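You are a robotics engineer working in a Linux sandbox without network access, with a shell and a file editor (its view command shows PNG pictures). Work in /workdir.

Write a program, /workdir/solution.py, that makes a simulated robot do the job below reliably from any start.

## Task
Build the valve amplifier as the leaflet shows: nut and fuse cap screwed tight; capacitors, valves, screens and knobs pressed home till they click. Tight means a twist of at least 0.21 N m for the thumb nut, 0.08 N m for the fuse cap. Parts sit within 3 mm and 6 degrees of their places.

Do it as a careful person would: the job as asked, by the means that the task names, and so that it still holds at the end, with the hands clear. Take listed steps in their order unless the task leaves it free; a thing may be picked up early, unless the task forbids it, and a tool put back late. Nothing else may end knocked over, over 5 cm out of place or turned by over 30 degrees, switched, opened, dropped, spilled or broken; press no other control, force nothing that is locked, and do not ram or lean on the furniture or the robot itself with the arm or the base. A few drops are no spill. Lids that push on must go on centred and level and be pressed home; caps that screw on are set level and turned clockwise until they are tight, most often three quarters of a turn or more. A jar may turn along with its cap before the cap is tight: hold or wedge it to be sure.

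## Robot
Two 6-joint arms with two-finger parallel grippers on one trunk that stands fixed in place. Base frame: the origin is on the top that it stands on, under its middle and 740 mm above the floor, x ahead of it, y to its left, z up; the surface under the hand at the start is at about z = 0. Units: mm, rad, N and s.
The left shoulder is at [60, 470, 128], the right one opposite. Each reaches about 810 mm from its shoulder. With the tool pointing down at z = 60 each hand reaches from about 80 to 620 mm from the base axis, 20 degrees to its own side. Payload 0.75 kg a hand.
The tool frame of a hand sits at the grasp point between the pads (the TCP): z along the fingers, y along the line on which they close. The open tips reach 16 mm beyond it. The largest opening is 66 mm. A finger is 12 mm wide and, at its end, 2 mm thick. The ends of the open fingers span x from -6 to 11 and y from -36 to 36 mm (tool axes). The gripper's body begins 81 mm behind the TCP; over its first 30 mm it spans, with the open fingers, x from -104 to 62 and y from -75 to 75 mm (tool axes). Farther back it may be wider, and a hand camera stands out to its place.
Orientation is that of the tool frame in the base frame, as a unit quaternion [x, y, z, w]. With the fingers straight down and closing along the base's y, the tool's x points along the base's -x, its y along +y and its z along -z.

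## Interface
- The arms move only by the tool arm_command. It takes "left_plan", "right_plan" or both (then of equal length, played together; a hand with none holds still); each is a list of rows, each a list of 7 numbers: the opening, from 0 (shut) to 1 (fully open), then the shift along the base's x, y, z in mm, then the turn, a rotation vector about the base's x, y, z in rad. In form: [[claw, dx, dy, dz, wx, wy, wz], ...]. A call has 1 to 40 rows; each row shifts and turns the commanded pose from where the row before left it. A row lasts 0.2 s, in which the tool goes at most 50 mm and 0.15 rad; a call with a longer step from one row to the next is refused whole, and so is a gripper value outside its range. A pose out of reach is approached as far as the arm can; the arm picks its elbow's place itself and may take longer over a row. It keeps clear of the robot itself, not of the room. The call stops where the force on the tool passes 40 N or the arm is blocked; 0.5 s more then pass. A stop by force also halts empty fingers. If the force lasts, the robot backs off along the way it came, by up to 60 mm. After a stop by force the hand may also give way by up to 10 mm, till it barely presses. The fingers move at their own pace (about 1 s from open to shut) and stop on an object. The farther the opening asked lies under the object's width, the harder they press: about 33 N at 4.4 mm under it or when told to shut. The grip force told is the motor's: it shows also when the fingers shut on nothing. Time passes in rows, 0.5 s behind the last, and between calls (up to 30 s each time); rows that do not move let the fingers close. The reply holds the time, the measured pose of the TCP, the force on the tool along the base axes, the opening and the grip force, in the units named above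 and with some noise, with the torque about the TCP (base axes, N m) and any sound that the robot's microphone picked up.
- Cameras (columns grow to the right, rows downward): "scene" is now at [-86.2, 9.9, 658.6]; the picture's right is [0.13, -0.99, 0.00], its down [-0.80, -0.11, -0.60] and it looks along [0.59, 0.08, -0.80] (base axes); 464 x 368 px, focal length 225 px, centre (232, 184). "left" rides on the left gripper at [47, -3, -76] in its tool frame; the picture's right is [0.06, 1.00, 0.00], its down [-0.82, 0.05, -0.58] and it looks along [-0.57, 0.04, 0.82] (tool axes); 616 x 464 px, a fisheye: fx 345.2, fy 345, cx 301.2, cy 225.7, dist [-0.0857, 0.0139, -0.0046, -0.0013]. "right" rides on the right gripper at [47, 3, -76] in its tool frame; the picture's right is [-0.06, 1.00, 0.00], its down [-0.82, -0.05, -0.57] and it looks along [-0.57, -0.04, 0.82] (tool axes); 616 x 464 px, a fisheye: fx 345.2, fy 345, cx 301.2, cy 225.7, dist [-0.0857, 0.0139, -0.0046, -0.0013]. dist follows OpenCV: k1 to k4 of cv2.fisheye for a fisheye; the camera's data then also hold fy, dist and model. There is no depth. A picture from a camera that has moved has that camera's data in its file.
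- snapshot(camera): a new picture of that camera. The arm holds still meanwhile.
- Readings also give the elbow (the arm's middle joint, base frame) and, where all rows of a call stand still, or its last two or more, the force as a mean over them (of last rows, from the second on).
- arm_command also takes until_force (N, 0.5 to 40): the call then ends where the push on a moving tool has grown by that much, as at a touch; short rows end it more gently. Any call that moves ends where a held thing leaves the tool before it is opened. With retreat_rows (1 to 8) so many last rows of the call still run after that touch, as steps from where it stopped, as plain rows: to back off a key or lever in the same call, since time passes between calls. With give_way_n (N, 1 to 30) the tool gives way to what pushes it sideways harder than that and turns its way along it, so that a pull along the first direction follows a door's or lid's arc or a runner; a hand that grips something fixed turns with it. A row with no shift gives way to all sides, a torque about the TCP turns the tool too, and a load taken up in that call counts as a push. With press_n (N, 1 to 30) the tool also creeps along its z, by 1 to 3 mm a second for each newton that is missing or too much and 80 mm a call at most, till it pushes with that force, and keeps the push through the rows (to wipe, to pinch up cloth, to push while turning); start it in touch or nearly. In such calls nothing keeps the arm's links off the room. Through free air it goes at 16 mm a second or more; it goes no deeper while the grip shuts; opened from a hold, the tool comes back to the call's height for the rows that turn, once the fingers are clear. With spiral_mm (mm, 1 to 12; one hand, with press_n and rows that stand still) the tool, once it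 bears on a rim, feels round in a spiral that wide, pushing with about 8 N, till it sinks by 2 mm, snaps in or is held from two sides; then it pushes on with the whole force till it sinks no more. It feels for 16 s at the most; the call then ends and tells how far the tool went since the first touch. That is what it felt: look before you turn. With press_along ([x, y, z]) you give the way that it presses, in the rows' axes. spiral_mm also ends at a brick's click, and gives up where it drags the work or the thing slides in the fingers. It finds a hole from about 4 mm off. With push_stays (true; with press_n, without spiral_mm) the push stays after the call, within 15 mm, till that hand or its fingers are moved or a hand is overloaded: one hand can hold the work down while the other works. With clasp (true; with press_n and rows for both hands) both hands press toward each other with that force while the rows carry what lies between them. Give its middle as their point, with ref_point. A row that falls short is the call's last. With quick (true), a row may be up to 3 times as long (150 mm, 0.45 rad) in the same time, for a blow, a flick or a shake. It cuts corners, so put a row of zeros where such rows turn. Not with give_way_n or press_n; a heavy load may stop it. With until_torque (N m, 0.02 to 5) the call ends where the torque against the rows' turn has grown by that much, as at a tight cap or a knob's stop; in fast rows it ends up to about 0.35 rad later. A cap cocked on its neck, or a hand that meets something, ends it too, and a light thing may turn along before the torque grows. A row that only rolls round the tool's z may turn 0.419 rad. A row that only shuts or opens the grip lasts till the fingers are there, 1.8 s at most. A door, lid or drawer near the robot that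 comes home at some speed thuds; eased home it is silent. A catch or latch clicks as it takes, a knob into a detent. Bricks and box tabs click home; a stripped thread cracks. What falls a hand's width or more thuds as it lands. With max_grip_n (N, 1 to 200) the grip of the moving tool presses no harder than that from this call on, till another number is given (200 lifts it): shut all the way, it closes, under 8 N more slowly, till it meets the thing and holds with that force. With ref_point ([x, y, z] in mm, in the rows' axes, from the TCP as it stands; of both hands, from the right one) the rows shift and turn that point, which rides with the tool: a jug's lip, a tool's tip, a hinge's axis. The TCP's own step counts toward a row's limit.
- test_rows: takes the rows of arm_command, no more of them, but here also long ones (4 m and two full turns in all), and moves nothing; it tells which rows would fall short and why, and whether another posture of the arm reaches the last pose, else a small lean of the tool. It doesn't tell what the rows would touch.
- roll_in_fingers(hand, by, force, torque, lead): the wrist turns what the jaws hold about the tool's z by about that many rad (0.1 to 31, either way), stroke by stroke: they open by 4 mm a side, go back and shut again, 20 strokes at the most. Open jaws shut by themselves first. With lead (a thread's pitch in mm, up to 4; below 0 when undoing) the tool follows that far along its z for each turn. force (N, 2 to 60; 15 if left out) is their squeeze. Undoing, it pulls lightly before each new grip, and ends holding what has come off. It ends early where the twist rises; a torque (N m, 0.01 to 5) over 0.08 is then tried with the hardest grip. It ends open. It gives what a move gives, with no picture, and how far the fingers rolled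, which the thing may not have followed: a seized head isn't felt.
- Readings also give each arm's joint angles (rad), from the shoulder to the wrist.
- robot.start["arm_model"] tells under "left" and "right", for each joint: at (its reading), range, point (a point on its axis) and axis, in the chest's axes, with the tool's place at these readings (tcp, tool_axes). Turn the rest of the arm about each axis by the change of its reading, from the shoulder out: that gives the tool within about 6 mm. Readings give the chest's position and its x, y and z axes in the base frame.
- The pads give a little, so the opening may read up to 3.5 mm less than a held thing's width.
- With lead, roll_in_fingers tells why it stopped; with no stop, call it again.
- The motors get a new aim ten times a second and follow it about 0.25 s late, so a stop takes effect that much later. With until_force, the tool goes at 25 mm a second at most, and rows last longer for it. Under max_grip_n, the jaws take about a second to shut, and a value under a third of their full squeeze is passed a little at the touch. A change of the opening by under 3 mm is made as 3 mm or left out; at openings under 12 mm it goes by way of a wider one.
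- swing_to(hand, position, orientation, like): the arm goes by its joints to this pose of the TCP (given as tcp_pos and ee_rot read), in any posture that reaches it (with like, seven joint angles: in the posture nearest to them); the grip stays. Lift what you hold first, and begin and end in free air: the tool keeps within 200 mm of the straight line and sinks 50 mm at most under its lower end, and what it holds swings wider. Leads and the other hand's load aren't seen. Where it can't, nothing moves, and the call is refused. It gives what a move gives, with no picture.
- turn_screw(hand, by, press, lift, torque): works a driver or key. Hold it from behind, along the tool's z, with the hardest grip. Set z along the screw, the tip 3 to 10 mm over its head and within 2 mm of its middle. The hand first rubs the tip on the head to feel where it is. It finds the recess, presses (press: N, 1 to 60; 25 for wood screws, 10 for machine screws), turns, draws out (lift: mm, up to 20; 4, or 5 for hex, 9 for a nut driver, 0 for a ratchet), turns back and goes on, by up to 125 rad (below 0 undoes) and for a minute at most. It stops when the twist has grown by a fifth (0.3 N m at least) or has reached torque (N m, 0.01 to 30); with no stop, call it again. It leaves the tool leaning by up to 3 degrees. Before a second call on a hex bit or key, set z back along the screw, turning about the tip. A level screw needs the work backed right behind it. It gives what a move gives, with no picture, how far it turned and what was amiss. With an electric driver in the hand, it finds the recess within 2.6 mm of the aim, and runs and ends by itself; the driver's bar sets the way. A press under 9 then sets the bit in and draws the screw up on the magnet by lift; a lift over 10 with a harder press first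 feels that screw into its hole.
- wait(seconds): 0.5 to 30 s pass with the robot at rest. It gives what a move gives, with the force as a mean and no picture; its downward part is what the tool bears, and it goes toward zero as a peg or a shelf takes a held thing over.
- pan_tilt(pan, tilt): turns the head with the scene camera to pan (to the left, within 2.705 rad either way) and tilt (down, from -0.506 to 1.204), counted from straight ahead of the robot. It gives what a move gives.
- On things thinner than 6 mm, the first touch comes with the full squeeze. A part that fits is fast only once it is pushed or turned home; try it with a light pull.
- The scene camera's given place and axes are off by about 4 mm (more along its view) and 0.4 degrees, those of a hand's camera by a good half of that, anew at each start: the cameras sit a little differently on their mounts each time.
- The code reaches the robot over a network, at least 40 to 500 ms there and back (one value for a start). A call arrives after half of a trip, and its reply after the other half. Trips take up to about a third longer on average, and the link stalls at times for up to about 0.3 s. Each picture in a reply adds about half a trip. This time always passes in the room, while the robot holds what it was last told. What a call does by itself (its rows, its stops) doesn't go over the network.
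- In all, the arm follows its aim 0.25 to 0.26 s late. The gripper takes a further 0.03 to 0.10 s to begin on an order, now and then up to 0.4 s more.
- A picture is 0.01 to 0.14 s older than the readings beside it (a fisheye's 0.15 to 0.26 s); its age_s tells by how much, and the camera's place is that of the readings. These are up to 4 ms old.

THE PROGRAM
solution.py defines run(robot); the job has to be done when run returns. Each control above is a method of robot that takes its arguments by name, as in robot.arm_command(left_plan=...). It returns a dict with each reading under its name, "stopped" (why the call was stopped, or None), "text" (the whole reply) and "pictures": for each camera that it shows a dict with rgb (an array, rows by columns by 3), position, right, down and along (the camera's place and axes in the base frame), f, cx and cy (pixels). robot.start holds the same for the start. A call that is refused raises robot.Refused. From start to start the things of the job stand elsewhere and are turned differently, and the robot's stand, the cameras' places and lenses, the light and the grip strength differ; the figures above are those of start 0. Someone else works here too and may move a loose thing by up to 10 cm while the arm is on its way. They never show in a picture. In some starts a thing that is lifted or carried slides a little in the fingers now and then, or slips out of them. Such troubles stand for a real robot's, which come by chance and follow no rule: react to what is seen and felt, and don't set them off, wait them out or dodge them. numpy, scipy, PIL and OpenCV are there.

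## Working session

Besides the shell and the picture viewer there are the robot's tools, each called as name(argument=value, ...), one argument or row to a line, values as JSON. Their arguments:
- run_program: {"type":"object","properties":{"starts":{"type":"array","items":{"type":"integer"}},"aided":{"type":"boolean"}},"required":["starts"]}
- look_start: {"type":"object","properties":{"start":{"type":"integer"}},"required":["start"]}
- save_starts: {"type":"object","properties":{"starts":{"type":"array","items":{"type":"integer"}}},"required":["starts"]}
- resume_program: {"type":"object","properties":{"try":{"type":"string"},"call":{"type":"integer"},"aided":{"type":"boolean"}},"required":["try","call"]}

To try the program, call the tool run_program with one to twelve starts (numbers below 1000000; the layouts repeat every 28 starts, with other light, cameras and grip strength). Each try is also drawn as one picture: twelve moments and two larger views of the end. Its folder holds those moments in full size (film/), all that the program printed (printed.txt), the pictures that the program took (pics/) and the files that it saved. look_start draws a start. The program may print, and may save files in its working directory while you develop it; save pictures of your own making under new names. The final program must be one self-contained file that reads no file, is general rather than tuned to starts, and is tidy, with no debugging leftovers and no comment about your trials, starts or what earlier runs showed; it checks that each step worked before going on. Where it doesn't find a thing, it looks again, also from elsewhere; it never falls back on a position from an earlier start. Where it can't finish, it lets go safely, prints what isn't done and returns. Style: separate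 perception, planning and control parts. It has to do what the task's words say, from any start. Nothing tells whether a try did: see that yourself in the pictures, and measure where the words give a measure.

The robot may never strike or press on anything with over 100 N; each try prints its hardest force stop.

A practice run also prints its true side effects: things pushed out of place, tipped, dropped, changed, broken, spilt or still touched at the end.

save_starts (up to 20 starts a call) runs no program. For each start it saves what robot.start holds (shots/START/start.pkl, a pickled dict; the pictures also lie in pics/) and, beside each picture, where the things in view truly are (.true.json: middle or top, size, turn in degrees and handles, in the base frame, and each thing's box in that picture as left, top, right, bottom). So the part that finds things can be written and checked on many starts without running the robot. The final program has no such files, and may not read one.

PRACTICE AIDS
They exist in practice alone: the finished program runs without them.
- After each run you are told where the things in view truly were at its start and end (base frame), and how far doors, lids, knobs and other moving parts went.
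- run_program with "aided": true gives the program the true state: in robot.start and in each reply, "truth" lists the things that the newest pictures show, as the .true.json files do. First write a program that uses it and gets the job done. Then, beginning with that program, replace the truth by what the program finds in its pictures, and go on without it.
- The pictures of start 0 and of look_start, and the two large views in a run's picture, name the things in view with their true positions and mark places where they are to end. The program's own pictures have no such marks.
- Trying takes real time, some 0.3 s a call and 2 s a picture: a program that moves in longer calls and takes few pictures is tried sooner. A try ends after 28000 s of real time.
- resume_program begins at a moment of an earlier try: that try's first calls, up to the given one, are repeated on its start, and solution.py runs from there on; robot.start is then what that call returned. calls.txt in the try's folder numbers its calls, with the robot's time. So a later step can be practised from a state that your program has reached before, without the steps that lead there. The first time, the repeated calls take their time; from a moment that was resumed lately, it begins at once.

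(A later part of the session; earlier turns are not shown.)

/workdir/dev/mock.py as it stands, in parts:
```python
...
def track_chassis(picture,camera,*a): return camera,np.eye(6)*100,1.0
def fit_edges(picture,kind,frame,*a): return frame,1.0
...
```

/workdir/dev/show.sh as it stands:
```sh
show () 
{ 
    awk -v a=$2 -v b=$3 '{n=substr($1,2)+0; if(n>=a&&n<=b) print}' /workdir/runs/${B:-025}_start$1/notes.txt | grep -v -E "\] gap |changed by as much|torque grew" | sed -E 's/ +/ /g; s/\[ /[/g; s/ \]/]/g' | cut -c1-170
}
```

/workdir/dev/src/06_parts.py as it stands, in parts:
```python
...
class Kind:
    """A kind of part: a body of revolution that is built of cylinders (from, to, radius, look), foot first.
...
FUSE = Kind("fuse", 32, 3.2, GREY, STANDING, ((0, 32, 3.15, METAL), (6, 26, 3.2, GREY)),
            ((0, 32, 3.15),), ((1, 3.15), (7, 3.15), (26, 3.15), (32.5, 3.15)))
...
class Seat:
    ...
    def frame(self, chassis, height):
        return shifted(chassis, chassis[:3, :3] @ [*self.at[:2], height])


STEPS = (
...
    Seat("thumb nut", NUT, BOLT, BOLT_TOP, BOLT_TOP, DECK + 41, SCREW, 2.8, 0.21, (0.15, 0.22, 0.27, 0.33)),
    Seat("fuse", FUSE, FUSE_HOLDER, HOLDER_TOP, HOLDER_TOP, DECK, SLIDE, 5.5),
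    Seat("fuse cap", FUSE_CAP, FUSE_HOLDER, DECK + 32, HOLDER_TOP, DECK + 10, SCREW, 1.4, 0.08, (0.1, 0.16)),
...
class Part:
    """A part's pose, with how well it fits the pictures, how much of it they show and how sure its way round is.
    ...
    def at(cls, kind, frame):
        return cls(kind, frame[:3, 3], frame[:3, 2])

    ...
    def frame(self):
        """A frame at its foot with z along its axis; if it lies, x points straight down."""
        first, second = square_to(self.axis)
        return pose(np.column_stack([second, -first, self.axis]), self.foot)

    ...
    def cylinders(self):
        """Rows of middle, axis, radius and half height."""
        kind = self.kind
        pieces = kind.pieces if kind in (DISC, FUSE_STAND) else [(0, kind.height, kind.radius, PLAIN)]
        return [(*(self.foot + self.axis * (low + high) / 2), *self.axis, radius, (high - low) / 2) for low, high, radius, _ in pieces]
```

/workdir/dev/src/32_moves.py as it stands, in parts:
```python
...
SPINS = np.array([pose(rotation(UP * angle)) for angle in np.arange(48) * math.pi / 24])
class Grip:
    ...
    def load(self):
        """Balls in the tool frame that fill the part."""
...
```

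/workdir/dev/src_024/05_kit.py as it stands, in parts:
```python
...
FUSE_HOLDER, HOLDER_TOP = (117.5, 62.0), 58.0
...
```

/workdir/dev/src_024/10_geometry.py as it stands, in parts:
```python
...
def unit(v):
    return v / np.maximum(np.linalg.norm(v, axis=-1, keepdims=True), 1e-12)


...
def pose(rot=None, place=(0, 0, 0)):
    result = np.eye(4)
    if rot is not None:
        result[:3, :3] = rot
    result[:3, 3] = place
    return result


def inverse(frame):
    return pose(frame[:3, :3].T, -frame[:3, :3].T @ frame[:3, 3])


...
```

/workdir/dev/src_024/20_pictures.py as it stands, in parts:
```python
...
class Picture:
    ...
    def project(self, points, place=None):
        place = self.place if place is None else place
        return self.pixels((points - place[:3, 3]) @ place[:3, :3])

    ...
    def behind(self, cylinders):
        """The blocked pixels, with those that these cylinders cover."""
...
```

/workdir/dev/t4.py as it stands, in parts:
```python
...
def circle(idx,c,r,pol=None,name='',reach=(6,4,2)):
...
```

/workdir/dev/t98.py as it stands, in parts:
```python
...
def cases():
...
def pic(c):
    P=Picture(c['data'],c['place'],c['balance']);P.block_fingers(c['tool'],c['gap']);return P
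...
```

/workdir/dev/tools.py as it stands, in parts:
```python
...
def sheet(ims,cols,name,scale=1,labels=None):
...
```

View /workdir/v/v.png

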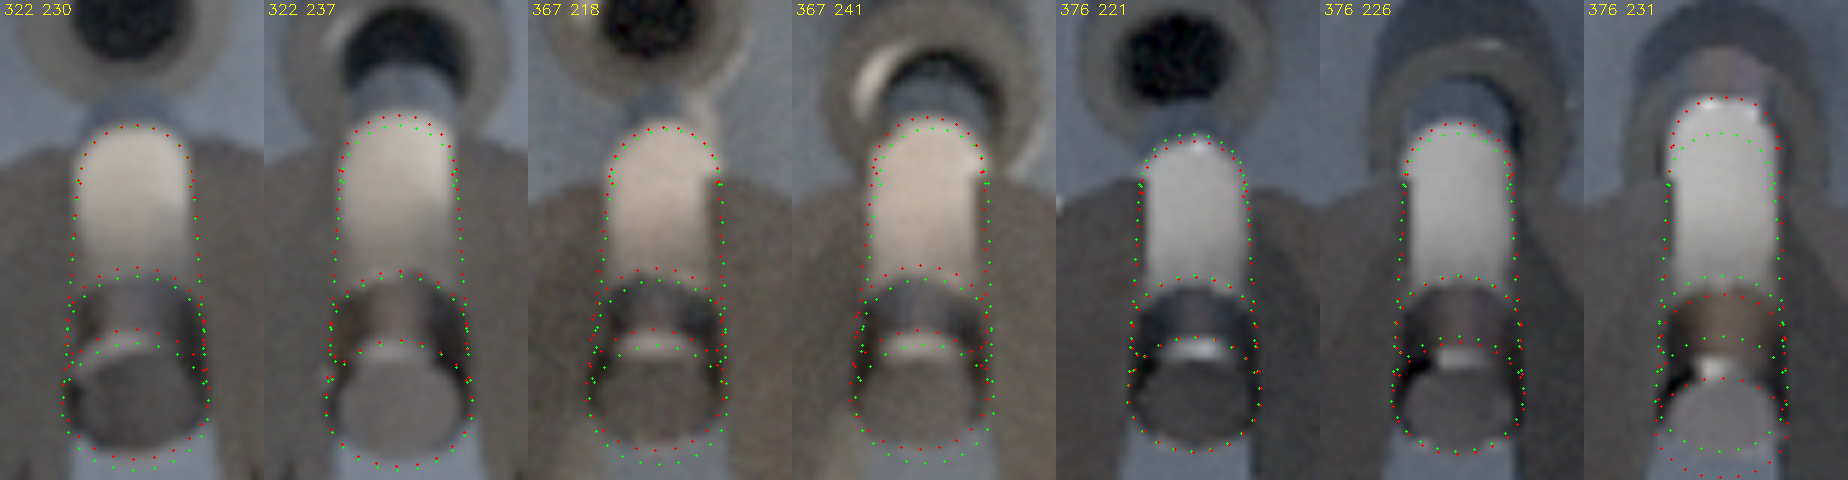

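```bash
cd /workdir/dev; sed -n 1,136p src/22_chassis.py; sed -n 1,47p src/06_parts.py; sed -n 70,175p src/06_parts.py
```

```text
# =====================================================================================================
# Perception: the chassis, which is also the target that the arms are calibrated on
# =====================================================================================================

class ChassisMarks:
    """The chassis's outline, pad, rings and dial dots as short edge pieces, in the chassis frame."""

    BORDER, RING_EDGE, THIN_RING, DOT = range(4)

    def __init__(self):
        rows = []
        hx, hy = DECK_HALF[0] - 0.6, DECK_HALF[1] - 0.6
        for s in (-1, 1):
            rows += [([x, s * hy, DECK], [0, s, 0], self.BORDER, "edge") for x in np.arange(-156, 157, 6.0)]
            rows += [([s * hx, y, DECK], [s, 0, 0], self.BORDER, "edge") for y in np.arange(-96, 97, 6.0)]
        for n in (heading(a) for a in np.arange(24) * math.pi / 12):
            rows.append((np.r_[BOLT, DECK] + PAD_RADIUS * n, -n, self.BORDER, "BOLT"))
            for name, (x, y, inner, outer) in VALVE_RINGS.items():
                rows.append((np.array([x, y, RIM_TOP]) + inner * n, n, self.RING_EDGE, name))
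                rows.append((np.array([x, y, RIM_TOP]) + outer * n, -n, self.RING_EDGE, name))
            for name, (x, y, radius) in CLIP_RINGS.items():
                rows.append((np.array([x, y, RIM_TOP]) + radius * n, n, self.THIN_RING, name))
        for x, y in DIALS.values():
            for angle in np.radians(np.linspace(-45, 225, 11)):
                place = np.array([x, y, DECK]) + DIAL_RADIUS * heading(angle)
                rows += [(place, n, self.DOT, "dial") for n in ([1, 0, 0], [0, 1, 0])]
        self.points, self.normals = (np.array([row[i] for row in rows], float) for i in (0, 1))
        self.kinds, self.owners = (np.array([row[i] for row in rows]) for i in (2, 3))


MARKS = ChassisMarks()


def chassis_likeness(picture, blur):
    """A function that scores many camera poses (chassis frame) by how well the chassis would fit the picture."""
    free = 1 - picture.blocked.astype(np.float32)
    blue = cv2.GaussianBlur(np.clip(blueness(picture) * 5, -1, 1) * free, (0, 0), blur)
    light = np.log(picture.smooth.mean(-1))
    size = 2 * int(5 * blur) + 3
    spots = np.clip(light - cv2.medianBlur(np.uint8(light * 40), size) / 40, 0, 0.6).astype(np.float32)
    spots *= free * (cv2.blur(blue, (size, size)) > 0.2)
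    spots = cv2.GaussianBlur(spots, (0, 0), blur) - cv2.GaussianBlur(spots, (0, 0), 4 * blur)
    edge, rings = np.flatnonzero(MARKS.owners == "edge")[::3], np.flatnonzero(np.isin(MARKS.kinds, (1, 2)))[::5]
    points = np.r_[MARKS.points[edge] - 5 * MARKS.normals[edge], MARKS.points[edge] + 5 * MARKS.normals[edge],
                   MARKS.points[rings]]

    def score(rots, eyes):
        pixels = picture.pixels((points[None] - eyes[:, None]) @ rots)
        sides = sample(blue, pixels[:, :2 * len(edge)])
        return (sides[:, :len(edge)].sum(1) - sides[:, len(edge):].sum(1)
                + 10 * sample(spots, pixels[:, 2 * len(edge):]).sum(1))
    return score


def find_chassis(picture):
    """The chassis frame from a picture of the whole table, or None."""
    likeness = chassis_likeness(picture, 1.0)

    def score(guesses):
        back = Rotation.from_rotvec(-guesses[:, 2:] * UP).as_matrix()
        eyes = picture.eye - np.c_[guesses[:, :2], np.zeros(len(guesses))]
        return likeness(back @ picture.place[:3, :3], np.einsum("nij,nj->ni", back, eyes))

    grid = np.stack(np.meshgrid(np.arange(60, 620, 4.0), np.arange(-450, 550, 4.0), [DECK], indexing="ij"), -1)[:, :, 0]
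    blue = (sample(blueness(picture), picture.project(grid), -1) > 0.12).astype(np.float32)
    middle = grid[np.unravel_index(cv2.GaussianBlur(blue, (0, 0), 20).argmax(), blue.shape)][:2]
    random = np.random.default_rng(0)
    guesses = np.c_[middle + random.normal(size=(6000, 2)) * 22, random.uniform(0, math.pi, 6000)]
    first, _ = climb(score, guesses, np.array([8, 8, 0.06]))
    results = [climb(score, (first + [0, 0, half])[None], np.array([3, 3, 0.02])) for half in (0, math.pi)]
    (x, y, yaw), value = max(results, key=lambda result: result[1])
    return pose(rotation(UP * yaw), [x, y, 0]) if value > 45 else None


def search_chassis(picture, camera):
    """The camera's pose in the chassis frame from a guess that may be many degrees off."""
    likeness = chassis_likeness(picture, 3.0)

    def score(guesses):
        return likeness(Rotation.from_rotvec(guesses[:, :3]).as_matrix() @ camera[:3, :3],
                        camera[:3, 3] + guesses[:, 3:] * camera[:3, 2])

    spread = np.array([0.08, 0.08, 0.08, 8.0])
    best, _ = climb(score, np.random.default_rng(0).normal(size=(3000, 4)) * spread, 0.4 * spread)
    return nudged(camera, np.r_[best[3] * camera[:3, 2], best[:3]])


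def slide_chassis(picture, camera, doubt):
    """The camera's pose in the chassis frame, if the chassis may have slid by about so many mm since the guess."""
    likeness = chassis_likeness(picture, 3.0)

    def moved(guesses):
        rots = Rotation.from_rotvec(guesses[:, 2:] * UP).as_matrix()
        return rots @ camera[:3, :3], camera[:3, 3] + guesses * [1, 1, 0]

    guesses = np.random.default_rng(0).normal(size=(250 * doubt, 3)) * [doubt, doubt, 0.09]
    best, _ = climb(lambda guesses: likeness(*moved(guesses)), guesses, np.array([1.0, 1.0, 0.006]) * math.sqrt(doubt))
    return pose(*(value[0] for value in moved(best[None])))


def track_chassis(picture, camera, blocked, hidden, spread):
    """Refines the camera's pose in the chassis frame on the chassis's edges.

    Returns the pose, its information matrix and the share of the marks in view that fit it.
    """
    keep = ~np.isin(MARKS.owners, list(hidden))
    points, normals, kinds = MARKS.points[keep], MARKS.normals[keep], MARKS.kinds[keep]
    blue, light = blueness(picture), picture.smooth.mean(-1)
    step, information, fitting, expected = np.zeros(6), np.zeros((6, 6)), 0, 0
    for reach in (8, 5, 3, 2):
        place = nudged(camera, step)
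        pixels = picture.project(points, place)
        towards = picture.project(points + 0.1 * normals, place) - pixels
        scan = Scan(pixels, picture.project(points + 0.1 * np.cross(normals, UP), place) - pixels, towards, reach, blocked)
        facing = (unit(place[:3, 3] - points) * normals).sum(1)
        usable = scan.free.all(1) & (np.linalg.norm(towards, axis=1) > 0.05) & ((kinds != MARKS.RING_EDGE) | (facing > -0.03))
        if usable.sum() < 25:
            return camera, information, 0.0
        level = np.median(sample(light, pixels[usable]))
        response = np.select([kinds[:, None] == MARKS.BORDER, kinds[:, None] == MARKS.RING_EDGE],
                             [-3 * scan.rise(blue, 0.5), scan.rise(light, 0.5) / level], scan.ridge(light) / level)
        found, good = scan.peaks(response, 0.1)
        good &= usable

        def misses(x):
            return ((picture.project(points[good], nudged(camera, x)) - found[good]) * scan.across[good]).sum(1)

        if good.sum() < 20:
            return camera, information, 0.0
        step, information = robust_fit(misses, step, spread, max(0.5, reach / 4), 3)
        fitting, expected = (np.abs(misses(step)) < 0.8).sum(), usable.sum()
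    return nudged(camera, step), information, fitting / expected



(PLAIN, WARM, WOOD, BLUE, GREEN, GREENISH, RED, REDDISH, ORANGE, YELLOW, BRASS, BAND, GREY, DARK, SHADE, LIT, SMOKY, SILVER,
 MIRROR, METAL, GLASS) = range(21)
STANDING, LYING, UPSIDE_DOWN = "standing", "lying", "upside down"


@dataclass(frozen=True)
class Kind:
    """A kind of part: a body of revolution that is built of cylinders (from, to, radius, look), foot first.

    Its sharp edges are the outlines of its walls (from, to, radius), of its rims (height, radius) and of a valve's dome.
    """

    name: str
    height: float
    radius: float
    key: int
    usually: str
    pieces: tuple
    walls: tuple = ()
    rims: tuple = ()
    upright: tuple = ()

    def guise(self, standing):
        """The look that it is first spotted by, and its pieces; a standing valve shows mainly its silvered dome."""
        return (SILVER, self.upright) if standing and self.upright else (self.key, self.pieces)


def valve(name, height, radius, colour, base, plate):
    dome = height - 0.5 * radius
    return Kind(name, height, radius, colour, LYING,
                ((0, 16, base, colour), (2, 5, base + 0.05, BAND if colour == SMOKY else PLAIN), (16, height - 9, plate, SMOKY),
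                 (height - 9, height - 3, plate, PLAIN), (18, height - 2, radius, GLASS)),
                ((0, 16, base), (14 + 0.7 * radius, height - radius, radius), (height - 9.5, height - 6, 0.8 * radius)),
                ((-0.5, 0.97 * base), (14 + 0.7 * radius, radius), (height - 9, 0.85 * radius)),
                ((0, 5, base, PLAIN), (5, 16, base, {GREEN: GREENISH, RED: REDDISH, SMOKY: SHADE}[colour]), (16, dome - 4, radius, PLAIN),
                 (dome - 1, dome + 1, 0.83 * radius, SILVER)))


def knob(name, colour):
    return Kind(name, 19.5, 11.6, colour, STANDING, ((0, 14.5, 11.6, SHADE), (14.5, 19.5, 11.5, colour), (19, 19.6, 2.5, LIT)),
                ((0, 19.5, 11.5),), ((1.5, 11.4), (13.9, 11.5), (19.7, 10.4)))


TRANSFORMER = Kind("ring transformer", 30, 29, ORANGE, STANDING,
                   ((0, 30, 28.4, ORANGE), (10, 20, 29, PLAIN), (-0.1, 30.1, 3.1, SHADE)),
                   ((4, 26, 28.4), (0, 30, 20)), ((29.5, 3.4), (11.2, 29), (19.5, 28.5), (28.5, 27.5)))
KIT = {TRANSFORMER: 1, DISC: 1, NUT: 1, FUSE_STAND: 1, FUSE_CAP: 1, CAPACITOR: 2, GREEN_VALVE: 3, SCREEN: 3,
       RED_VALVE: 1, BLACK_VALVE: 2, RED_KNOB: 1, BLUE_KNOB: 1, YELLOW_KNOB: 1}


SLIDE, PRESS, SCREW = "slide", "press", "screw"
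LEAD_IN, PITCH = 4.5, 1.0


@dataclass(frozen=True)
class Seat:
    """A step of the leaflet: a part's place on the chassis, and the heights of its foot on the way there.

    Above `clear` it is free to move sideways, at `entry` it meets the narrow fit, and at `home` it is to stay.
    It is surely in once it is `sunk` mm below the entry. What is screwed on is tight at `torque`, and is tried with
    each of the `trials` (N m).
    """

    name: str
    kind: Kind
    at: tuple
    clear: float
    entry: float
    home: float
    way: str
    sunk: float = 4.2
    torque: float = 0.0
    trials: tuple = ()

    def frame(self, chassis, height):
        return shifted(chassis, chassis[:3, :3] @ [*self.at[:2], height])


STEPS = (
    Seat("transformer", TRANSFORMER, BOLT, BOLT_TOP, BOLT_TOP, DECK, SLIDE, 5.5),
    Seat("clamp disc", DISC, BOLT, BOLT_TOP, BOLT_TOP, DECK + 30, SLIDE, 5.5),
    Seat("thumb nut", NUT, BOLT, BOLT_TOP, BOLT_TOP, DECK + 41, SCREW, 2.8, 0.21, (0.15, 0.22, 0.27, 0.33)),
    Seat("fuse", FUSE, FUSE_HOLDER, HOLDER_TOP, HOLDER_TOP, DECK, SLIDE, 5.5),
    Seat("fuse cap", FUSE_CAP, FUSE_HOLDER, DECK + 32, HOLDER_TOP, DECK + 10, SCREW, 1.4, 0.08, (0.1, 0.16)),
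    *(Seat(name, CAPACITOR, CLIP_RINGS[name], RIM_TOP, RIM_TOP, DECK, PRESS) for name in ("C1", "C2")),
    *(Seat(name, GREEN_VALVE, VALVE_RINGS[name], RIM_TOP, RIM_TOP, DECK, PRESS) for name in ("V2", "V3", "V4")),
    *(Seat("screen " + name, SCREEN, VALVE_RINGS[name], DECK + 46, RIM_TOP, DECK, PRESS) for name in ("V2", "V3", "V4")),
    Seat("V1", RED_VALVE, VALVE_RINGS["V1"], RIM_TOP, RIM_TOP, DECK, PRESS),
    *(Seat(name, BLACK_VALVE, VALVE_RINGS[name], RIM_TOP, RIM_TOP, DECK, PRESS) for name in ("V5", "V6")),
    *(Seat(name, kind, DIALS[name], SHAFT_TOP, SHAFT_TOP, DECK + 1, PRESS)
      for name, kind in (("GAIN", RED_KNOB), ("TONE", BLUE_KNOB), ("LEVEL", YELLOW_KNOB))))


@dataclass(eq=False)
class Part:
    """A part's pose, with how well it fits the pictures, how much of it they show and how sure its way round is.

    One that stands loose in a seat knows that seat.
    """

    kind: Kind
    foot: np.ndarray
    axis: np.ndarray
    fit: float = 0.0
    view: float = 0.0
    way_round: float = 0.0
    seat: Seat = None

    @classmethod
    def at(cls, kind, frame):
        return cls(kind, frame[:3, 3], frame[:3, 2])

    @property
    def middle(self):
        return self.foot + self.axis * self.kind.height / 2

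    @property
    def state(self):
        return STANDING if self.axis[2] > 0.7 else UPSIDE_DOWN if self.axis[2] < -0.7 else LYING

    @property
    def heading(self):
        return math.atan2(self.axis[1], self.axis[0])

    @property
    def level(self):
        """The height of what it rests on."""
        return self.middle[2] - (self.kind.radius if self.state == LYING else self.kind.height / 2)

    @property
    def top(self):
        return 2 * self.middle[2] - self.level

    @property
    def core(self):
        """Points along its axis that lie a radius or more from its ends."""
        return self.middle + np.linspace(-1, 1, 5)[:, None] * self.axis * max(self.kind.height / 2 - self.kind.radius, 0)

    @property
    def frame(self):
        """A frame at its foot with z along its axis; if it lies, x points straight down."""
        first, second = square_to(self.axis)
        return pose(np.column_stack([second, -first, self.axis]), self.foot)

    def reversed(self):
        return Part(self.kind, self.foot + self.axis * self.kind.height, -self.axis, self.fit, self.view, -self.way_round)

    def cylinders(self):
        """Rows of middle, axis, radius and half height."""
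        kind = self.kind
        pieces = kind.pieces if kind in (DISC, FUSE_STAND) else [(0, kind.height, kind.radius, PLAIN)]
        return [(*(self.foot + self.axis * (low + high) / 2), *self.axis, radius, (high - low) / 2) for low, high, radius, _ in pieces]
```

```bash
cd /workdir/dev; cat > t101.py <<'E'
from t98 import *
import dataclasses,lib
ims=[];lab=[];res=[]
cal={}
for c in cases():
    if not c['first']: continue
    P=pic(c)
    if c['run'] not in cal: cal[c['run']]=load(c['run'])['log']
    L=cal[c['run']];ch=L[c['n']]['chassis']
    parts=[Part.at(FUSE,c['tool']@c['held'])]+[Part.at(s.kind,s.frame(ch,s.home)) for s in STEPS[:3]]
    blocked=P.behind([r for p in parts for r in p.cylinders()])
    cam,info,share=track_chassis(P,inverse(ch)@P.place,blocked,['BOLT'],np.array([2.0]*3+[0.008]*3))
    P.place=cam
    best=None
    for ri in (3.6,4.0,4.4,4.8):
      for ro in (7.0,7.5,8.0):
        K=Kind('h',18,7,0,'',(),(),((18,ri),(18,ro)))
        f,sh=fit_edges(P,K,pose(None,[*FUSE_HOLDER,40]),np.diag([1.,1,0,0,0,0])[:2],np.r_[FUSE_HOLDER,40])
        if best is None or sh>best[0]: best=sh,ri,ro,f[:2,3]-FUSE_HOLDER,f,K
    eye=P.eye-np.r_[FUSE_HOLDER,58];u=unit(eye*[1,1,0])[:2]
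    print(c['run'][-3:],'%.2f'%share,'%.2f'%best[0],best[1:3],best[3].round(2),'along view %.2f across %.2f'%(best[3]@u,np.cross(u,best[3])),eye)
    ctr=P.project(np.r_[FUSE_HOLDER,58]).astype(int);x0,y0=ctr-[24,24];S=5
    im=cv2.resize(np.uint8(255*(c['data']['rgb'][y0:y0+48,x0:x0+48]/255.)**.6),None,fx=S,fy=S,interpolation=cv2.INTER_CUBIC)
    for r in (4,7):
      for p in (P.project(np.r_[FUSE_HOLDER,58]+r*SPINS[::2,:3,0])-[x0,y0]+.5)*S: cv2.circle(im,tuple(map(int,p)),1,(0,255,0),-1)
    ims.append(im);lab.append(c['run'][-3:])
sheet(ims,7,'v',labels=lab)
E
python3 t101.py 2>&1 | grep -v Deprec
```

```text
Traceback (most recent call last):
  File "/workdir/dev/t101.py", line 18, in <module>
    f,sh=fit_edges(P,K,pose(None,[*FUSE_HOLDER,40]),np.diag([1.,1,0,0,0,0])[:2],np.r_[FUSE_HOLDER,40])
         ~~~~~~~~~^^^^^^^^^^^^^^^^^^^^^^^^^^^^^^^^^^^^^^^^^^^^^^^^^^^^^^^^^^^^^^^^^^^^^^^^^^^^^^^^^^^^
  File "lib_src", line 1137, in fit_edges
  File "lib_src", line 1118, in outline
numpy.exceptions.AxisError: axis 1 is out of bounds for array of dimension 1
```

View /workdir/v/v.png

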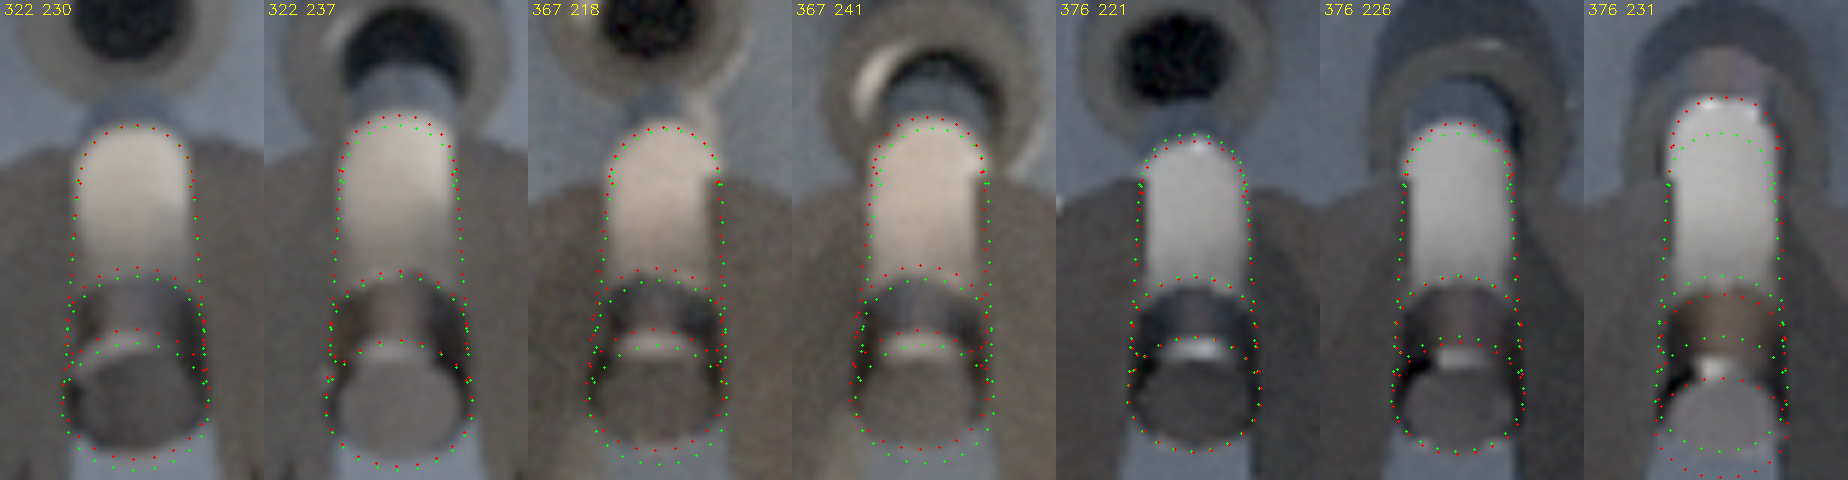

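```bash
cd /workdir/dev; sed -i "s/K=Kind('h',18,7,0,'',(),(),/K=Kind('h',18,7,0,'',(),((16,17.5,ro),),/" t101.py; python3 t101.py 2>&1 | grep -v "Deprec\|print("
```

```text
321 0.89 0.85 (3.6, 7.0) [ 0.2 -0.2] along view 0.28 across -0.14 [ 41.5 -18.8 128.6]
322 0.94 0.86 (3.6, 7.0) [ 0.2 -0.2] along view 0.27 across -0.05 [ 38.4 -18.1 125.3]
323 0.72 0.94 (4.0, 7.0) [ 0.5 -0.6] along view -0.68 across -0.42 [ -3.2  35.9 124.7]
324 0.95 0.82 (3.6, 7.0) [ 0.2 -0.1] along view 0.21 across -0.04 [ 38.  -17.3 123. ]
327 0.86 0.85 (4.0, 7.0) [ 0.4 -0.3] along view -0.45 across -0.23 [-17.4  41.1 128.3]
330 0.96 0.80 (3.6, 7.0) [ 0.3 -0.4] along view 0.41 across -0.21 [ 39.4 -19.2 122.3]
331 0.95 0.50 (3.6, 8.0) [-2.3 -1.3] along view -2.31 across -1.32 [ 10.2  -0.  146.9]
333 0.90 0.89 (3.6, 7.0) [ 0.5 -0. ] along view 0.13 across -0.50 [ 13.8  43.3 129.2]
335 0.88 0.89 (3.6, 7.0) [0.2 0. ] along view 0.14 across 0.07 [ 41.6 -14.6 127.3]
341 0.95 0.90 (4.0, 7.0) [ 0.1 -0.2] along view 0.18 across -0.11 [ 52.4 -27.2 119.7]
345 0.98 0.49 (4.8, 8.0) [6.1 3. ] along view -5.48 across 4.05 [ -8.9 -16.8 135.7]
346 0.81 0.94 (4.0, 7.0) [ 0.5 -0.5] along view -0.66 across -0.11 [-41.4  62.2 112.2]
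364 0.88 0.84 (4.0, 7.0) [ 0.  -0.2] along view 0.09 across -0.17 [ 38.3 -19.7 125.3]
367 0.89 0.82 (3.6, 7.0) [-0.  -0.2] along view 0.09 across -0.20 [ 40.6 -23.6 131.6]
369 0.89 0.88 (3.6, 7.0) [ 0.2 -0.3] along view 0.38 across -0.18 [ 50.7 -26.4 117.7]
373 0.98 0.55 (4.0, 7.0) [-0.5  0. ] along view 0.19 across -0.41 [ -7.5 -14.2 142.1]
374 0.79 0.94 (4.0, 7.0) [ 0.5 -0.4] along view -0.58 across -0.18 [-40.3  59.4 106.8]
374 0.89 0.71 (4.0, 7.0) [ 0.4 -0.2] along view -0.42 across -0.25 [-16.1  25.1 137.7]
376 0.85 0.85 (4.0, 7.0) [ 0.1 -0.2] along view -0.18 across 0.03 [-21.6  46.4 135.6]
379 0.84 0.60 (4.0, 7.0) [ 1.  -1.1] along view -1.26 across -0.78 [ -9.4  50.9 122.3]
379 0.91 0.94 (3.6, 7.0) [ 0.2 -0.3] along view 0.26 across -0.20 [ 50.  -21.2 118.1]
380 0.93 0.91 (3.6, 7.0) [ 0.2 -0.1] along view 0.21 across -0.02 [ 38.5 -18.8 123.6]
384 0.86 0.89 (4.0, 7.0) [-0.1 -0.1] along view -0.00 across -0.09 [ 39.5 -22.2 129.9]
386 0.93 0.87 (3.6, 7.0) [ 0.2 -0.2] along view 0.25 across -0.15 [ 36.6 -15.2 122.2]
389 0.90 0.83 (3.6, 7.0) [ 0.4 -0.1] along view 0.03 across -0.39 [ 15.1  43.5 125.8]
389 0.92 0.60 (3.6, 7.0) [-1.3 -3.8] along view -4.02 across 0.21 [  8.4  30.4 134.3]
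391 0.90 0.94 (4.0, 7.0) [ 0.4 -0.1] along view 0.40 across 0.02 [ 37.4 -13.  130.3]
391 0.92 0.56 (3.6, 7.0) [ 1.8 -0.7] along view 1.91 across 0.07 [ 25.3 -10.3 132.1]
```

View /workdir/v/v.png

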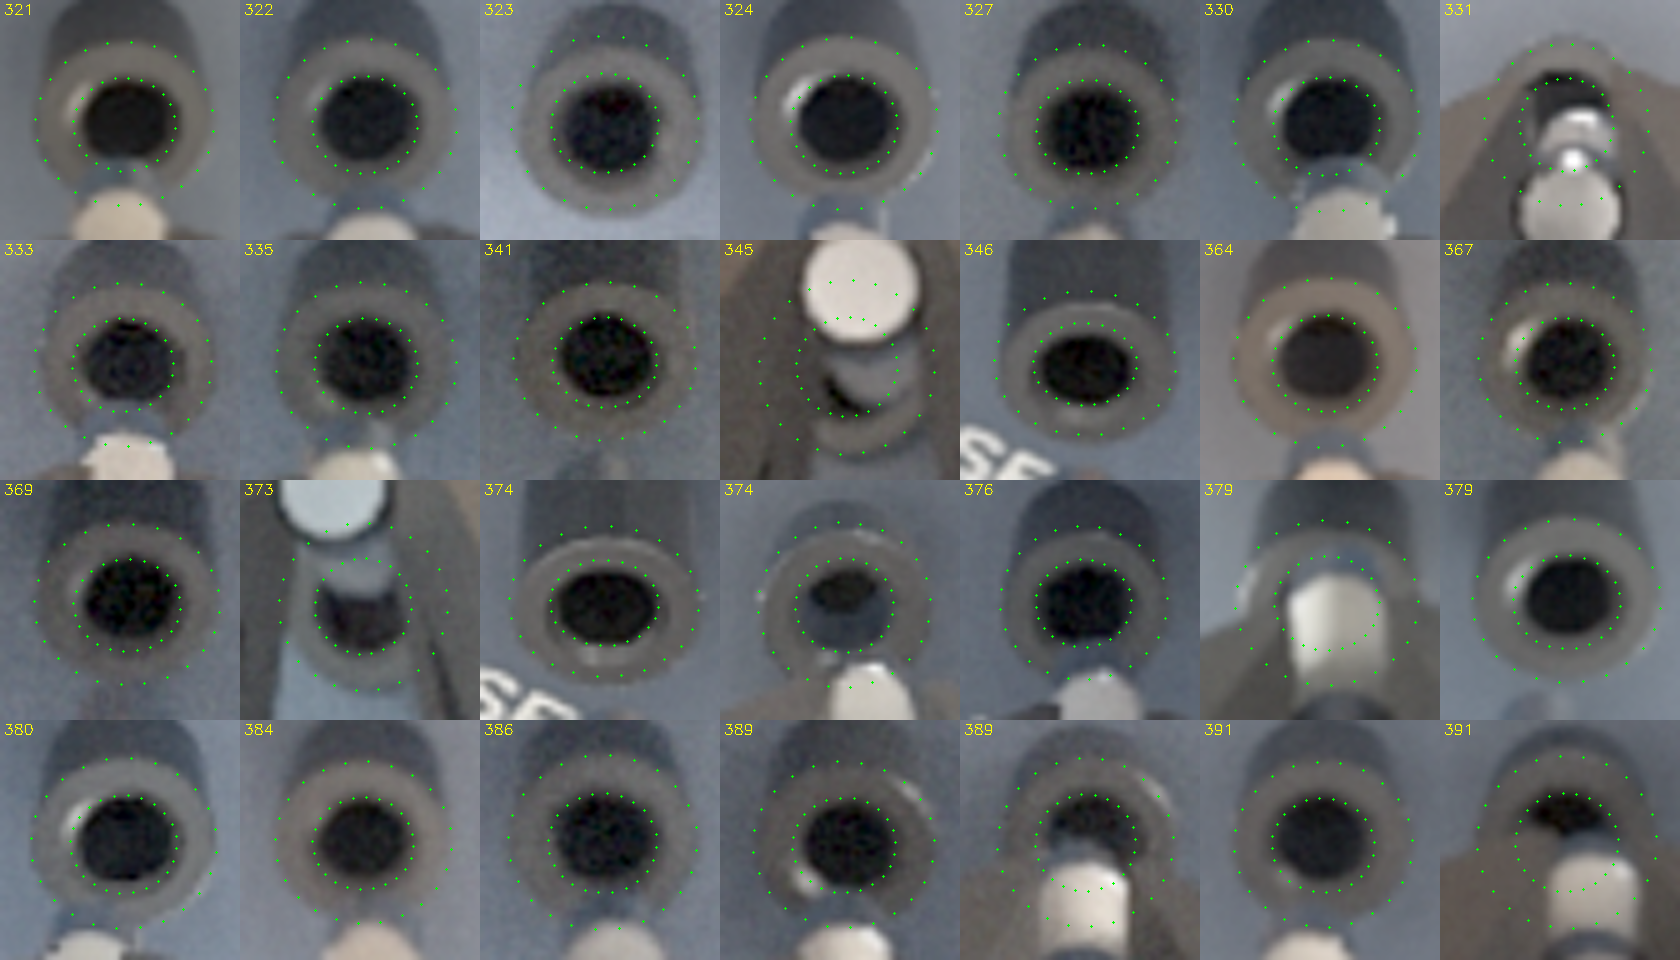

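```bash
cd /workdir/dev; . ./show.sh; grep -an "=====" ../runs/025_start391/notes.txt | tail -4; show 391 1000 1200 | grep -v "settled\|track" | head -120
```

```text
620:[948 1998s] ===== V1
667:[1005 2104s] ===== V5
1280:[1629 3046s] ===== V6
1334:[1693 3146s] ===== V5
[1000 2098s] heard: snap
[1000 2098s] push 20 [0.3 1.1 -0.6] [2.1 0. 21.] 24.00
[1005 2104s] ===== V5
[1007 2108s] look black valve lying fit 0.37 view 1.00 way 0.97 0.35 moved [-2.7 10.8 0.] turn 2.15
[1007 2108s] plan left -61 18.49 16.00 [94.1 329.3 15.5] [0.2 -1. -0.] -> (([300., 340., 40.]), 'standing')
[1011 2118s] at False [-0.4 -0.4 -0.5] [-0.3 -0.2 3.2]
[1012 2119s] taken [43.3 -0.7 32.4] [-50. 0.2 -28.1]
[1016 2129s] touch z off -0.93 [1.4 0.9 2.1]
[1020 2137s] look black valve standing fit 0.98 view 1.00 way 1.00 0.00 moved [-0.9 -1.2 0.] turn 0.00
[1020 2137s] plan left 0 0.02 16.00 [300.8 337.4 40.] [0. 0. 1.] -> None
[1024 2145s] at False [-0.8 -0.7 0.1] [0.1 0.3 2.9]
[1025 2147s] taken [3.6 -1.1 55.5] [0.1 0.2 -57.3]
[1029 2153s] in hand 0.52 [-0.6 0. -0. 0. -0.1 -0.]
[1031 2157s] first [-2.1 -0.1 -3.9] [0.5 -2.4 2.9]
[1032 2158s] peck [-1.2 1.7 -7.2] [0. -0.4] [0. -3. 7.1] 29.50 True
[1032 2158s] RIM 7.15
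[1034 2160s] in hand 0.49 [0.5 -0.2 0.2 -0. -0.1 -0.]
[1040 2169s] first [-0.8 1.1 -0.3] [0.5 -2.1 13.5]
[1040 2169s] peck [-0.8 1.1 -0.3] [0.3 -0.2] [0.5 -2.1 13.5] 29.50 True
[1042 2171s] in hand 0.54 [0.5 -0.2 0.1 -0. -0.1 -0.]
[1044 2175s] first [-1. 1.4 0.] [-0.7 -0.6 14.7]
[1044 2175s] peck [-1. 1.4 0.] [0.6 -0.2] [-0.7 -0.6 14.7] 29.50 True
[1046 2177s] in hand 0.53 [0.5 -0.2 0.2 -0. -0.1 0.]
[1052 2187s] first [-1. 1. -0.3] [0.7 0.4 15.1]
[1052 2187s] peck [-1. 1. -0.3] [0.2 -0.1] [0.7 0.4 15.1] 29.50 True
[1054 2189s] in hand 0.55 [0.5 0. 0.1 -0. -0. -0.]
[1060 2198s] first [-1.5 1.2 -0.] [-0.8 0.5 10.8]
[1060 2198s] peck [-1.5 1.2 -0.] [0.3 -0.1] [-0.8 0.5 10.8] 29.50 True
[1062 2200s] in hand 0.53 [0.3 -0. 0. 0. -0.1 -0.]
[1066 2207s] first [-1.1 1.3 -0.4] [1.3 -3.4 13.6]
[1066 2207s] peck [-1.1 1.3 -0.4] [0.2 -0.3] [1.3 -3.4 13.6] 29.50 True
[1068 2208s] in hand 0.50 [0.4 -0.2 0.1 -0. -0. 0.]
[1073 2214s] in hand 0.72 [0.5 -0.1 0.9 -0. -1.6 -0.]
[1075 2219s] first [-1.2 1.2 -0.9] [0. -2.7 15.1]
[1075 2219s] peck [-1.2 1.2 -0.9] [0.2 -0.2] [0. -2.7 15.1] 29.50 True
[1075 2219s] RIM 0.86
[1077 2221s] in hand 0.66 [-0.1 0.1 0.3 -0. -0.2 -0.]
[1079 2225s] first [-1.1 1. -0.3] [0.5 0.2 16.9]
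[1079 2225s] peck [-1.1 1. -0.3] [0.3 -0.3] [0.5 0.2 16.9] 29.50 True
[1081 2227s] in hand 0.69 [-0.1 0. 0.4 0. -0.2 -0.]
[1082 2229s] first [-1.1 0.9 -0.3] [0.6 -0.5 15.1]
[1082 2229s] peck [-1.1 0.9 -0.3] [0. -0.] [0.6 -0.5 15.1] 29.50 True
[1084 2231s] in hand 0.68 [0.1 0. 0.3 -0. -0. 0.]
[1088 2238s] first [-1. 1. -0.2] [1.4 -1. 14.5]
[1088 2238s] peck [-1. 1. -0.2] [0.1 0.] [1.4 -1. 14.5] 29.50 True
[1090 2240s] in hand 0.70 [0.1 0. 0.3 -0. -0. 0.]
[1096 2250s] first [-0.9 1. -0.2] [-0.1 -1.2 12.7]
[1096 2250s] peck [-0.9 1. -0.2] [-0.1 -0.2] [-0.1 -1.2 12.7] 29.50 True
[1098 2251s] in hand 0.68 [0. 0. 0.3 0. -0.1 0.]
[1102 2258s] first [-1. 1.3 -0.7] [2. -2.7 12.9]
[1102 2258s] peck [-1. 1.3 -0.7] [0.1 -0.2] [2. -2.7 12.9] 29.50 True
[1104 2260s] in hand 0.68 [0. 0. 0.3 -0. -0. 0.]
[1109 2266s] in hand 0.68 [0.1 0. 0.2 0. 0. -0.]
[1111 2270s] first [-1. 1.4 -0.1] [-1.2 0.3 16.7]
[1111 2270s] peck [-1. 1.4 -0.1] [0.3 -0.5] [-1.2 0.3 16.7] 29.50 True
[1111 2270s] RIM 0.10
[1113 2272s] in hand 0.69 [-0. 0. 0.3 0. 0. -0.]
[1116 2277s] first [-1.1 1.2 -0.7] [1.7 -1.8 14.5]
[1116 2277s] peck [-1.1 1.2 -0.7] [0.2 -0.1] [1.7 -1.8 14.5] 29.50 True
[1118 2279s] in hand 0.71 [-0. 0. 0.3 -0. -0. 0.]
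[1121 2284s] first [-1.2 1.4 -0.1] [-0.1 2.2 14.4]
[1121 2284s] peck [-1.2 1.4 -0.1] [0.1 -0.6] [-0.1 2.2 14.4] 29.50 True
[1123 2286s] in hand 0.69 [0. 0. 0.3 -0. -0. 0.]
[1125 2291s] first [-1.3 1.2 -0.5] [2.2 -1.7 14.4]
[1125 2291s] peck [-1.3 1.2 -0.5] [0.5 -0.8] [2.2 -1.7 14.4] 29.50 True
[1127 2292s] in hand 0.68 [-0. -0. 0.2 -0. -0. 0.]
[1131 2299s] first [-1.1 1.1 -0.2] [-0.8 3.8 14.3]
[1131 2299s] peck [-1.1 1.1 -0.2] [0. 0.3] [-0.8 3.8 14.3] 29.50 True
[1133 2301s] in hand 0.68 [0.1 0. 0.1 -0. 0.2 0.]
[1136 2307s] first [-1.2 1.3 -0.1] [-0.8 1.3 10.9]
[1136 2307s] peck [-1.2 1.3 -0.1] [0.1 -0.5] [-0.8 1.3 10.9] 29.50 True
[1138 2309s] in hand 0.67 [0. 0. 0.2 0. 0.1 -0.]
[1140 2312s] TROUBLE the black valve does not go into its place
[1145 2319s] touch z off 7.08 [-0.2 -0.7 -0.9]
[1146 2320s] touch z off 7.08 [-0.6 1. 0.5]
[1147 2321s] touch z off 7.11 [-1.1 0.4 -0.4]
[1151 2327s] look black valve standing fit 0.98 view 1.00 way 1.00 0.00 moved [-3.7 2. 0.] turn 0.00
[1151 2327s] plan left 10 2.92 16.00 [295.2 340.6 40.] [0. 0. 1.] -> None
[1155 2335s] at False [1.3 0.6 1.3] [1.7 -0.2 3.]
[1156 2337s] taken [-5.3 1.9 55.1] [9.7 -0. -56.5]
[1160 2343s] in hand 0.54 [-0.2 -0.1 -0.1 -0. 0. -0.]
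[1166 2352s] first [-2.6 -2.3 -1.4] [1.4 -3.3 1.4]
[1169 2357s] peck [-0.1 1.2 -7.3] [0.2 -0.6] [-0.7 -0.2 16.] 29.50 True
[1169 2357s] RIM 7.34
[1171 2358s] in hand 0.46 [-0.1 0.1 0.1 0. 0. -0.]
[1177 2368s] first [0.1 1.6 0.1] [1.3 -2.6 14.2]
[1177 2368s] peck [0.1 1.6 0.1] [0.1 -0.1] [1.3 -2.6 14.2] 29.50 True
[1179 2370s] in hand 0.46 [-0.2 0. 0. -0. 0. 0.]
[1184 2378s] first [-0.2 1.6 0.1] [0.3 -1.3 14.5]
[1184 2378s] peck [-0.2 1.6 0.1] [0. -0.1] [0.3 -1.3 14.5] 29.50 True
[1186 2380s] in hand 0.51 [0.2 -0.2 0. -0. 0.1 0.]
[1192 2390s] first [-0.1 1.4 0.1] [2.8 -5.3 11.2]
[1192 2390s] peck [-0.1 1.4 0.1] [0.5 -0.4] [2.8 -5.3 11.2] 29.50 True
[1194 2391s] in hand 0.51 [0.1 -0.1 0. -0. -0.1 0.]
[1197 2396s] first [0.1 1. -0.1] [-0.2 0.7 11.7]
[1197 2396s] peck [0.1 1. -0.1] [-0.1 -0.] [-0.2 0.7 11.7] 29.50 True
[1199 2398s] in hand 0.54 [0.2 -0.2 0.1 0. 0. 0.]
```

```bash
cd /workdir/dev; cat > t102.py <<'E'
import glob,re,sys
for d in sorted(glob.glob('/workdir/runs/%s_start*'%sys.argv[1])):
    out=[];on=False;cur=None
    for l in open(d+'/notes.txt'):
        t=re.sub(r' +',' ',l.split('] ',1)[1].strip()).replace('[ ','[').replace(' ]',']')
        if t.startswith('====='): on=re.match(r'===== V\d',t);name=t[6:]
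        if not on: continue
        if t.startswith('plan'): slant=t.split()[2]
        if t.startswith('taken'): cur=[name+'/'+slant];out.append(cur)
        if t.startswith('peck'):
            v=[float(x) for x in t.split('[')[1].split(']')[0].split()];cur.append('%.1f(%.1f)%s'%(-v[2],(v[0]**2+v[1]**2)**.5,'' if t.endswith('True') else 'f'))
        if t.startswith('down'): cur.append('D%s'%t.split(']')[0].split()[-1])
    print(d[-3:],' | '.join(' '.join(c[:6]) for c in out if len(c)>1)[:420])
E
python3 t102.py 025
```

```text
364 V2/0 1.3(3.8) 7.3(0.3)f D1. | V3/0 -1.7(3.6) 1.1(0.5) 1.5(0.8) 7.0(0.4) D1.9 | V4/0 -0.5(3.5) 6.4(0.8)f D1.2 | V1/0 0.0(3.7) 6.0(1.6) D2.3 | V5/0 -0.5(3.9) 6.6(0.6)f D1. | V6/0 8.4(0.6) 0.4(0.1) 0.5(0.4) -7.0(4.5) 6.8(0.3)
367 V2/0 0.2(2.8) 7.6(0.5)f D1.3 | V3/0 8.0(0.5) -0.1(0.4) 3.2(0.4) -4.6(0.8) 0.4(0.8) | V4/0 0.0(3.5) 7.5(0.6)f D1.9 | V1/0 -0.8(3.5) 7.5(2.7)f D1.4 | V5/0 0.7(3.7) 7.3(0.2)f D1.7 | V6/0 1.1(4.7) 6.4(0.5)f D1.8
369 V2/0 0.5(2.3) 0.8(1.6) 1.4(1.0) 0.7(1.5) 7.4(0.5)f | V3/0 8.0(0.8) -6.1(1.7) 6.2(1.1) D2.6 | V4/0 5.9(0.6) 0.4(0.4) 0.0(0.3) 0.5(2.2) -0.0(0.4) | V4/-10 -1.6(4.4) 7.6(0.8)f D1.2 | V1/0 -0.2(2.9) 7.3(0.3)f D1.5 | V5/0 6.7(0.8) 0.4(1.0) -0.0(0.8) 0.1(0.7) -0.1(1.9) | V5/-10 -4.2(3.5) 7.1(0.4)f D1.8 | V6/0 -0.5(3.0) 7.2(0.1)f D1.6
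373 V2/0 0.2(5.2) 8.1(0.3)f D0.8 | V3/0 0.7(3.5) 6.9(0.1)f D0.9 | V4/0 9.0(1.0) 0.2(0.1) 0.3(0.4) 0.6(0.6) 0.3(0.1) | V1/0 -0.2(4.1) 6.3(0.5)f D1.6 | V5/0 0.8(4.0) 0.5(3.3) 7.0(0.4)f D0.6 | V6/0 1.0(3.0) -0.6(3.3) 6.1(0.9)f D1.8
374 V2/0 -0.1(2.5) 7.2(0.2)f D1.6 | V3/0 -2.4(3.5) 7.7(0.5)f D1.1 | V1/0 6.5(1.7) 7.7(0.5)f D1.3 | V5/0 0.3(3.6) 6.0(0.4)f D1.2 | V6/0 0.5(4.3) 7.0(1.1)f D1.9
376 V2/0 -2.4(5.5) 7.3(0.5)f D1.4 | V3/0 -0.2(3.9) 7.7(0.8)f D0.9 | V4/0 -0.7(3.8) 6.9(0.7)f D0.8 | V1/0 2.2(1.1) -6.0(7.2) -0.0(4.1) 5.0(0.9) 5.0(0.1) | V5/0 0.1(3.4) 7.5(0.4)f D1.2 | V6/0 -2.2(5.7) 7.3(0.6)f D1.6
379 V2/0 -0.9(2.8) 7.5(0.4)f D1. | V3/0 6.1(1.0) -0.1(0.6) 0.1(0.7) 2.7(1.9) 0.1(0.7) | V4/0 -0.6(4.5) 6.1(0.5)f D2. | V1/0 -0.1(3.8) 6.6(1.5)f D1.5 | V5/0 -3.7(3.8) 6.8(1.1)f D1.5 | V6/0 -2.7(2.7) 0.6(0.4) 7.0(0.3) D2.2
380 V2/0 -1.2(6.1) 7.6(0.1)f D1.3 | V3/0 6.4(0.6) 0.1(0.6) -6.1(0.5) -0.9(2.0) 0.0(0.8) | V4/0 9.0(1.2) 0.7(0.3) 0.7(0.2) -6.9(3.9) 6.5(0.5)f | V1/0 -0.2(3.3) 6.7(0.9) D1.9 | V5/0 1.9(4.0) 7.8(0.4)f D1. | V6/0 2.4(4.0) 7.5(1.3)f D1.3
384 V2/0 -0.2(3.5) 6.2(0.4)f D1.3 | V3/0 -0.9(3.8) 7.0(0.6)f D1.4 | V4/0 -0.2(3.6) 7.6(0.4) D1.2 | V1/0 -0.5(3.0) 6.9(0.5)f D1.1 | V5/0 1.2(5.6) 7.4(0.5)f D1.1 | V6/0 1.7(4.1) 6.1(0.7)f D2.3
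386 V2/0 0.3(4.5) 7.2(0.5)f D1.3 | V3/0 -1.5(3.6) 6.6(0.6)f D0.6 | V4/0 7.9(2.1) -6.0(3.0) 8.0(0.8) D1.4 | V1/0 6.0(0.9) 0.3(0.8) -0.2(0.5) 0.5(2.4) 0.4(0.4) | V5/0 -1.5(3.7) 6.8(0.6)f D1.6 | V6/0 6.1(0.9) -0.1(0.7) 0.4(1.0) -0.0(0.2) 1.1(3.0) | V6/-10 -1.8(4.4) 7.3(0.6)f D1.5
389 V2/0 7.0(0.6) 0.6(0.4) 0.6(0.8) 0.1(0.6) 0.8(0.7) | V3/0 -1.1(4.4) 7.6(0.8)f D1.1 | V4/0 -1.3(4.9) 1.8(1.6) 7.3(0.6)f D1.3 | V1/0 0.6(2.7) 7.4(1.0)f D0.9 | V5/0 6.3(0.2) 0.6(2.1) 1.0(2.0) -0.2(6.3) 1.7(4.4) | V5/10 -1.2(3.5) 7.2(0.6)f D1.6 | V6/0 -1.2(5.8) 7.5(1.2)f D0.9
391 V2/0 7.5(0.6) 0.8(2.2) 0.4(1.1) 1.1(0.8) 0.9(1.0) | V3/0 -0.4(4.1) 8.0(0.9)f D0.7 | V4/0 -1.7(3.2) 6.2(0.4)f D1. | V1/0 -1.0(5.3) 7.6(0.8)f D1. | V5/0 7.2(2.1) 0.3(1.4) -0.0(1.7) 0.3(1.4) 0.0(1.9) | V5/10 7.3(1.2) -0.1(1.6) -0.1(1.6) -0.1(1.4) 0.1(1.0) | V5/-10 7.4(2.5) 0.1(2.5) 0.2(2.6) 0.1(2.6) 0.6(2.2) | V5/20 3.7(1.4) -0.2(1.3) 0.5(1.3) 0.4(1.5) 0.6(1.7) | V5/-20 2.1(3.0) 2.9(0.5) 0.4(2.2) 2.8(2.2) D3.3 | V6/0 9.
```

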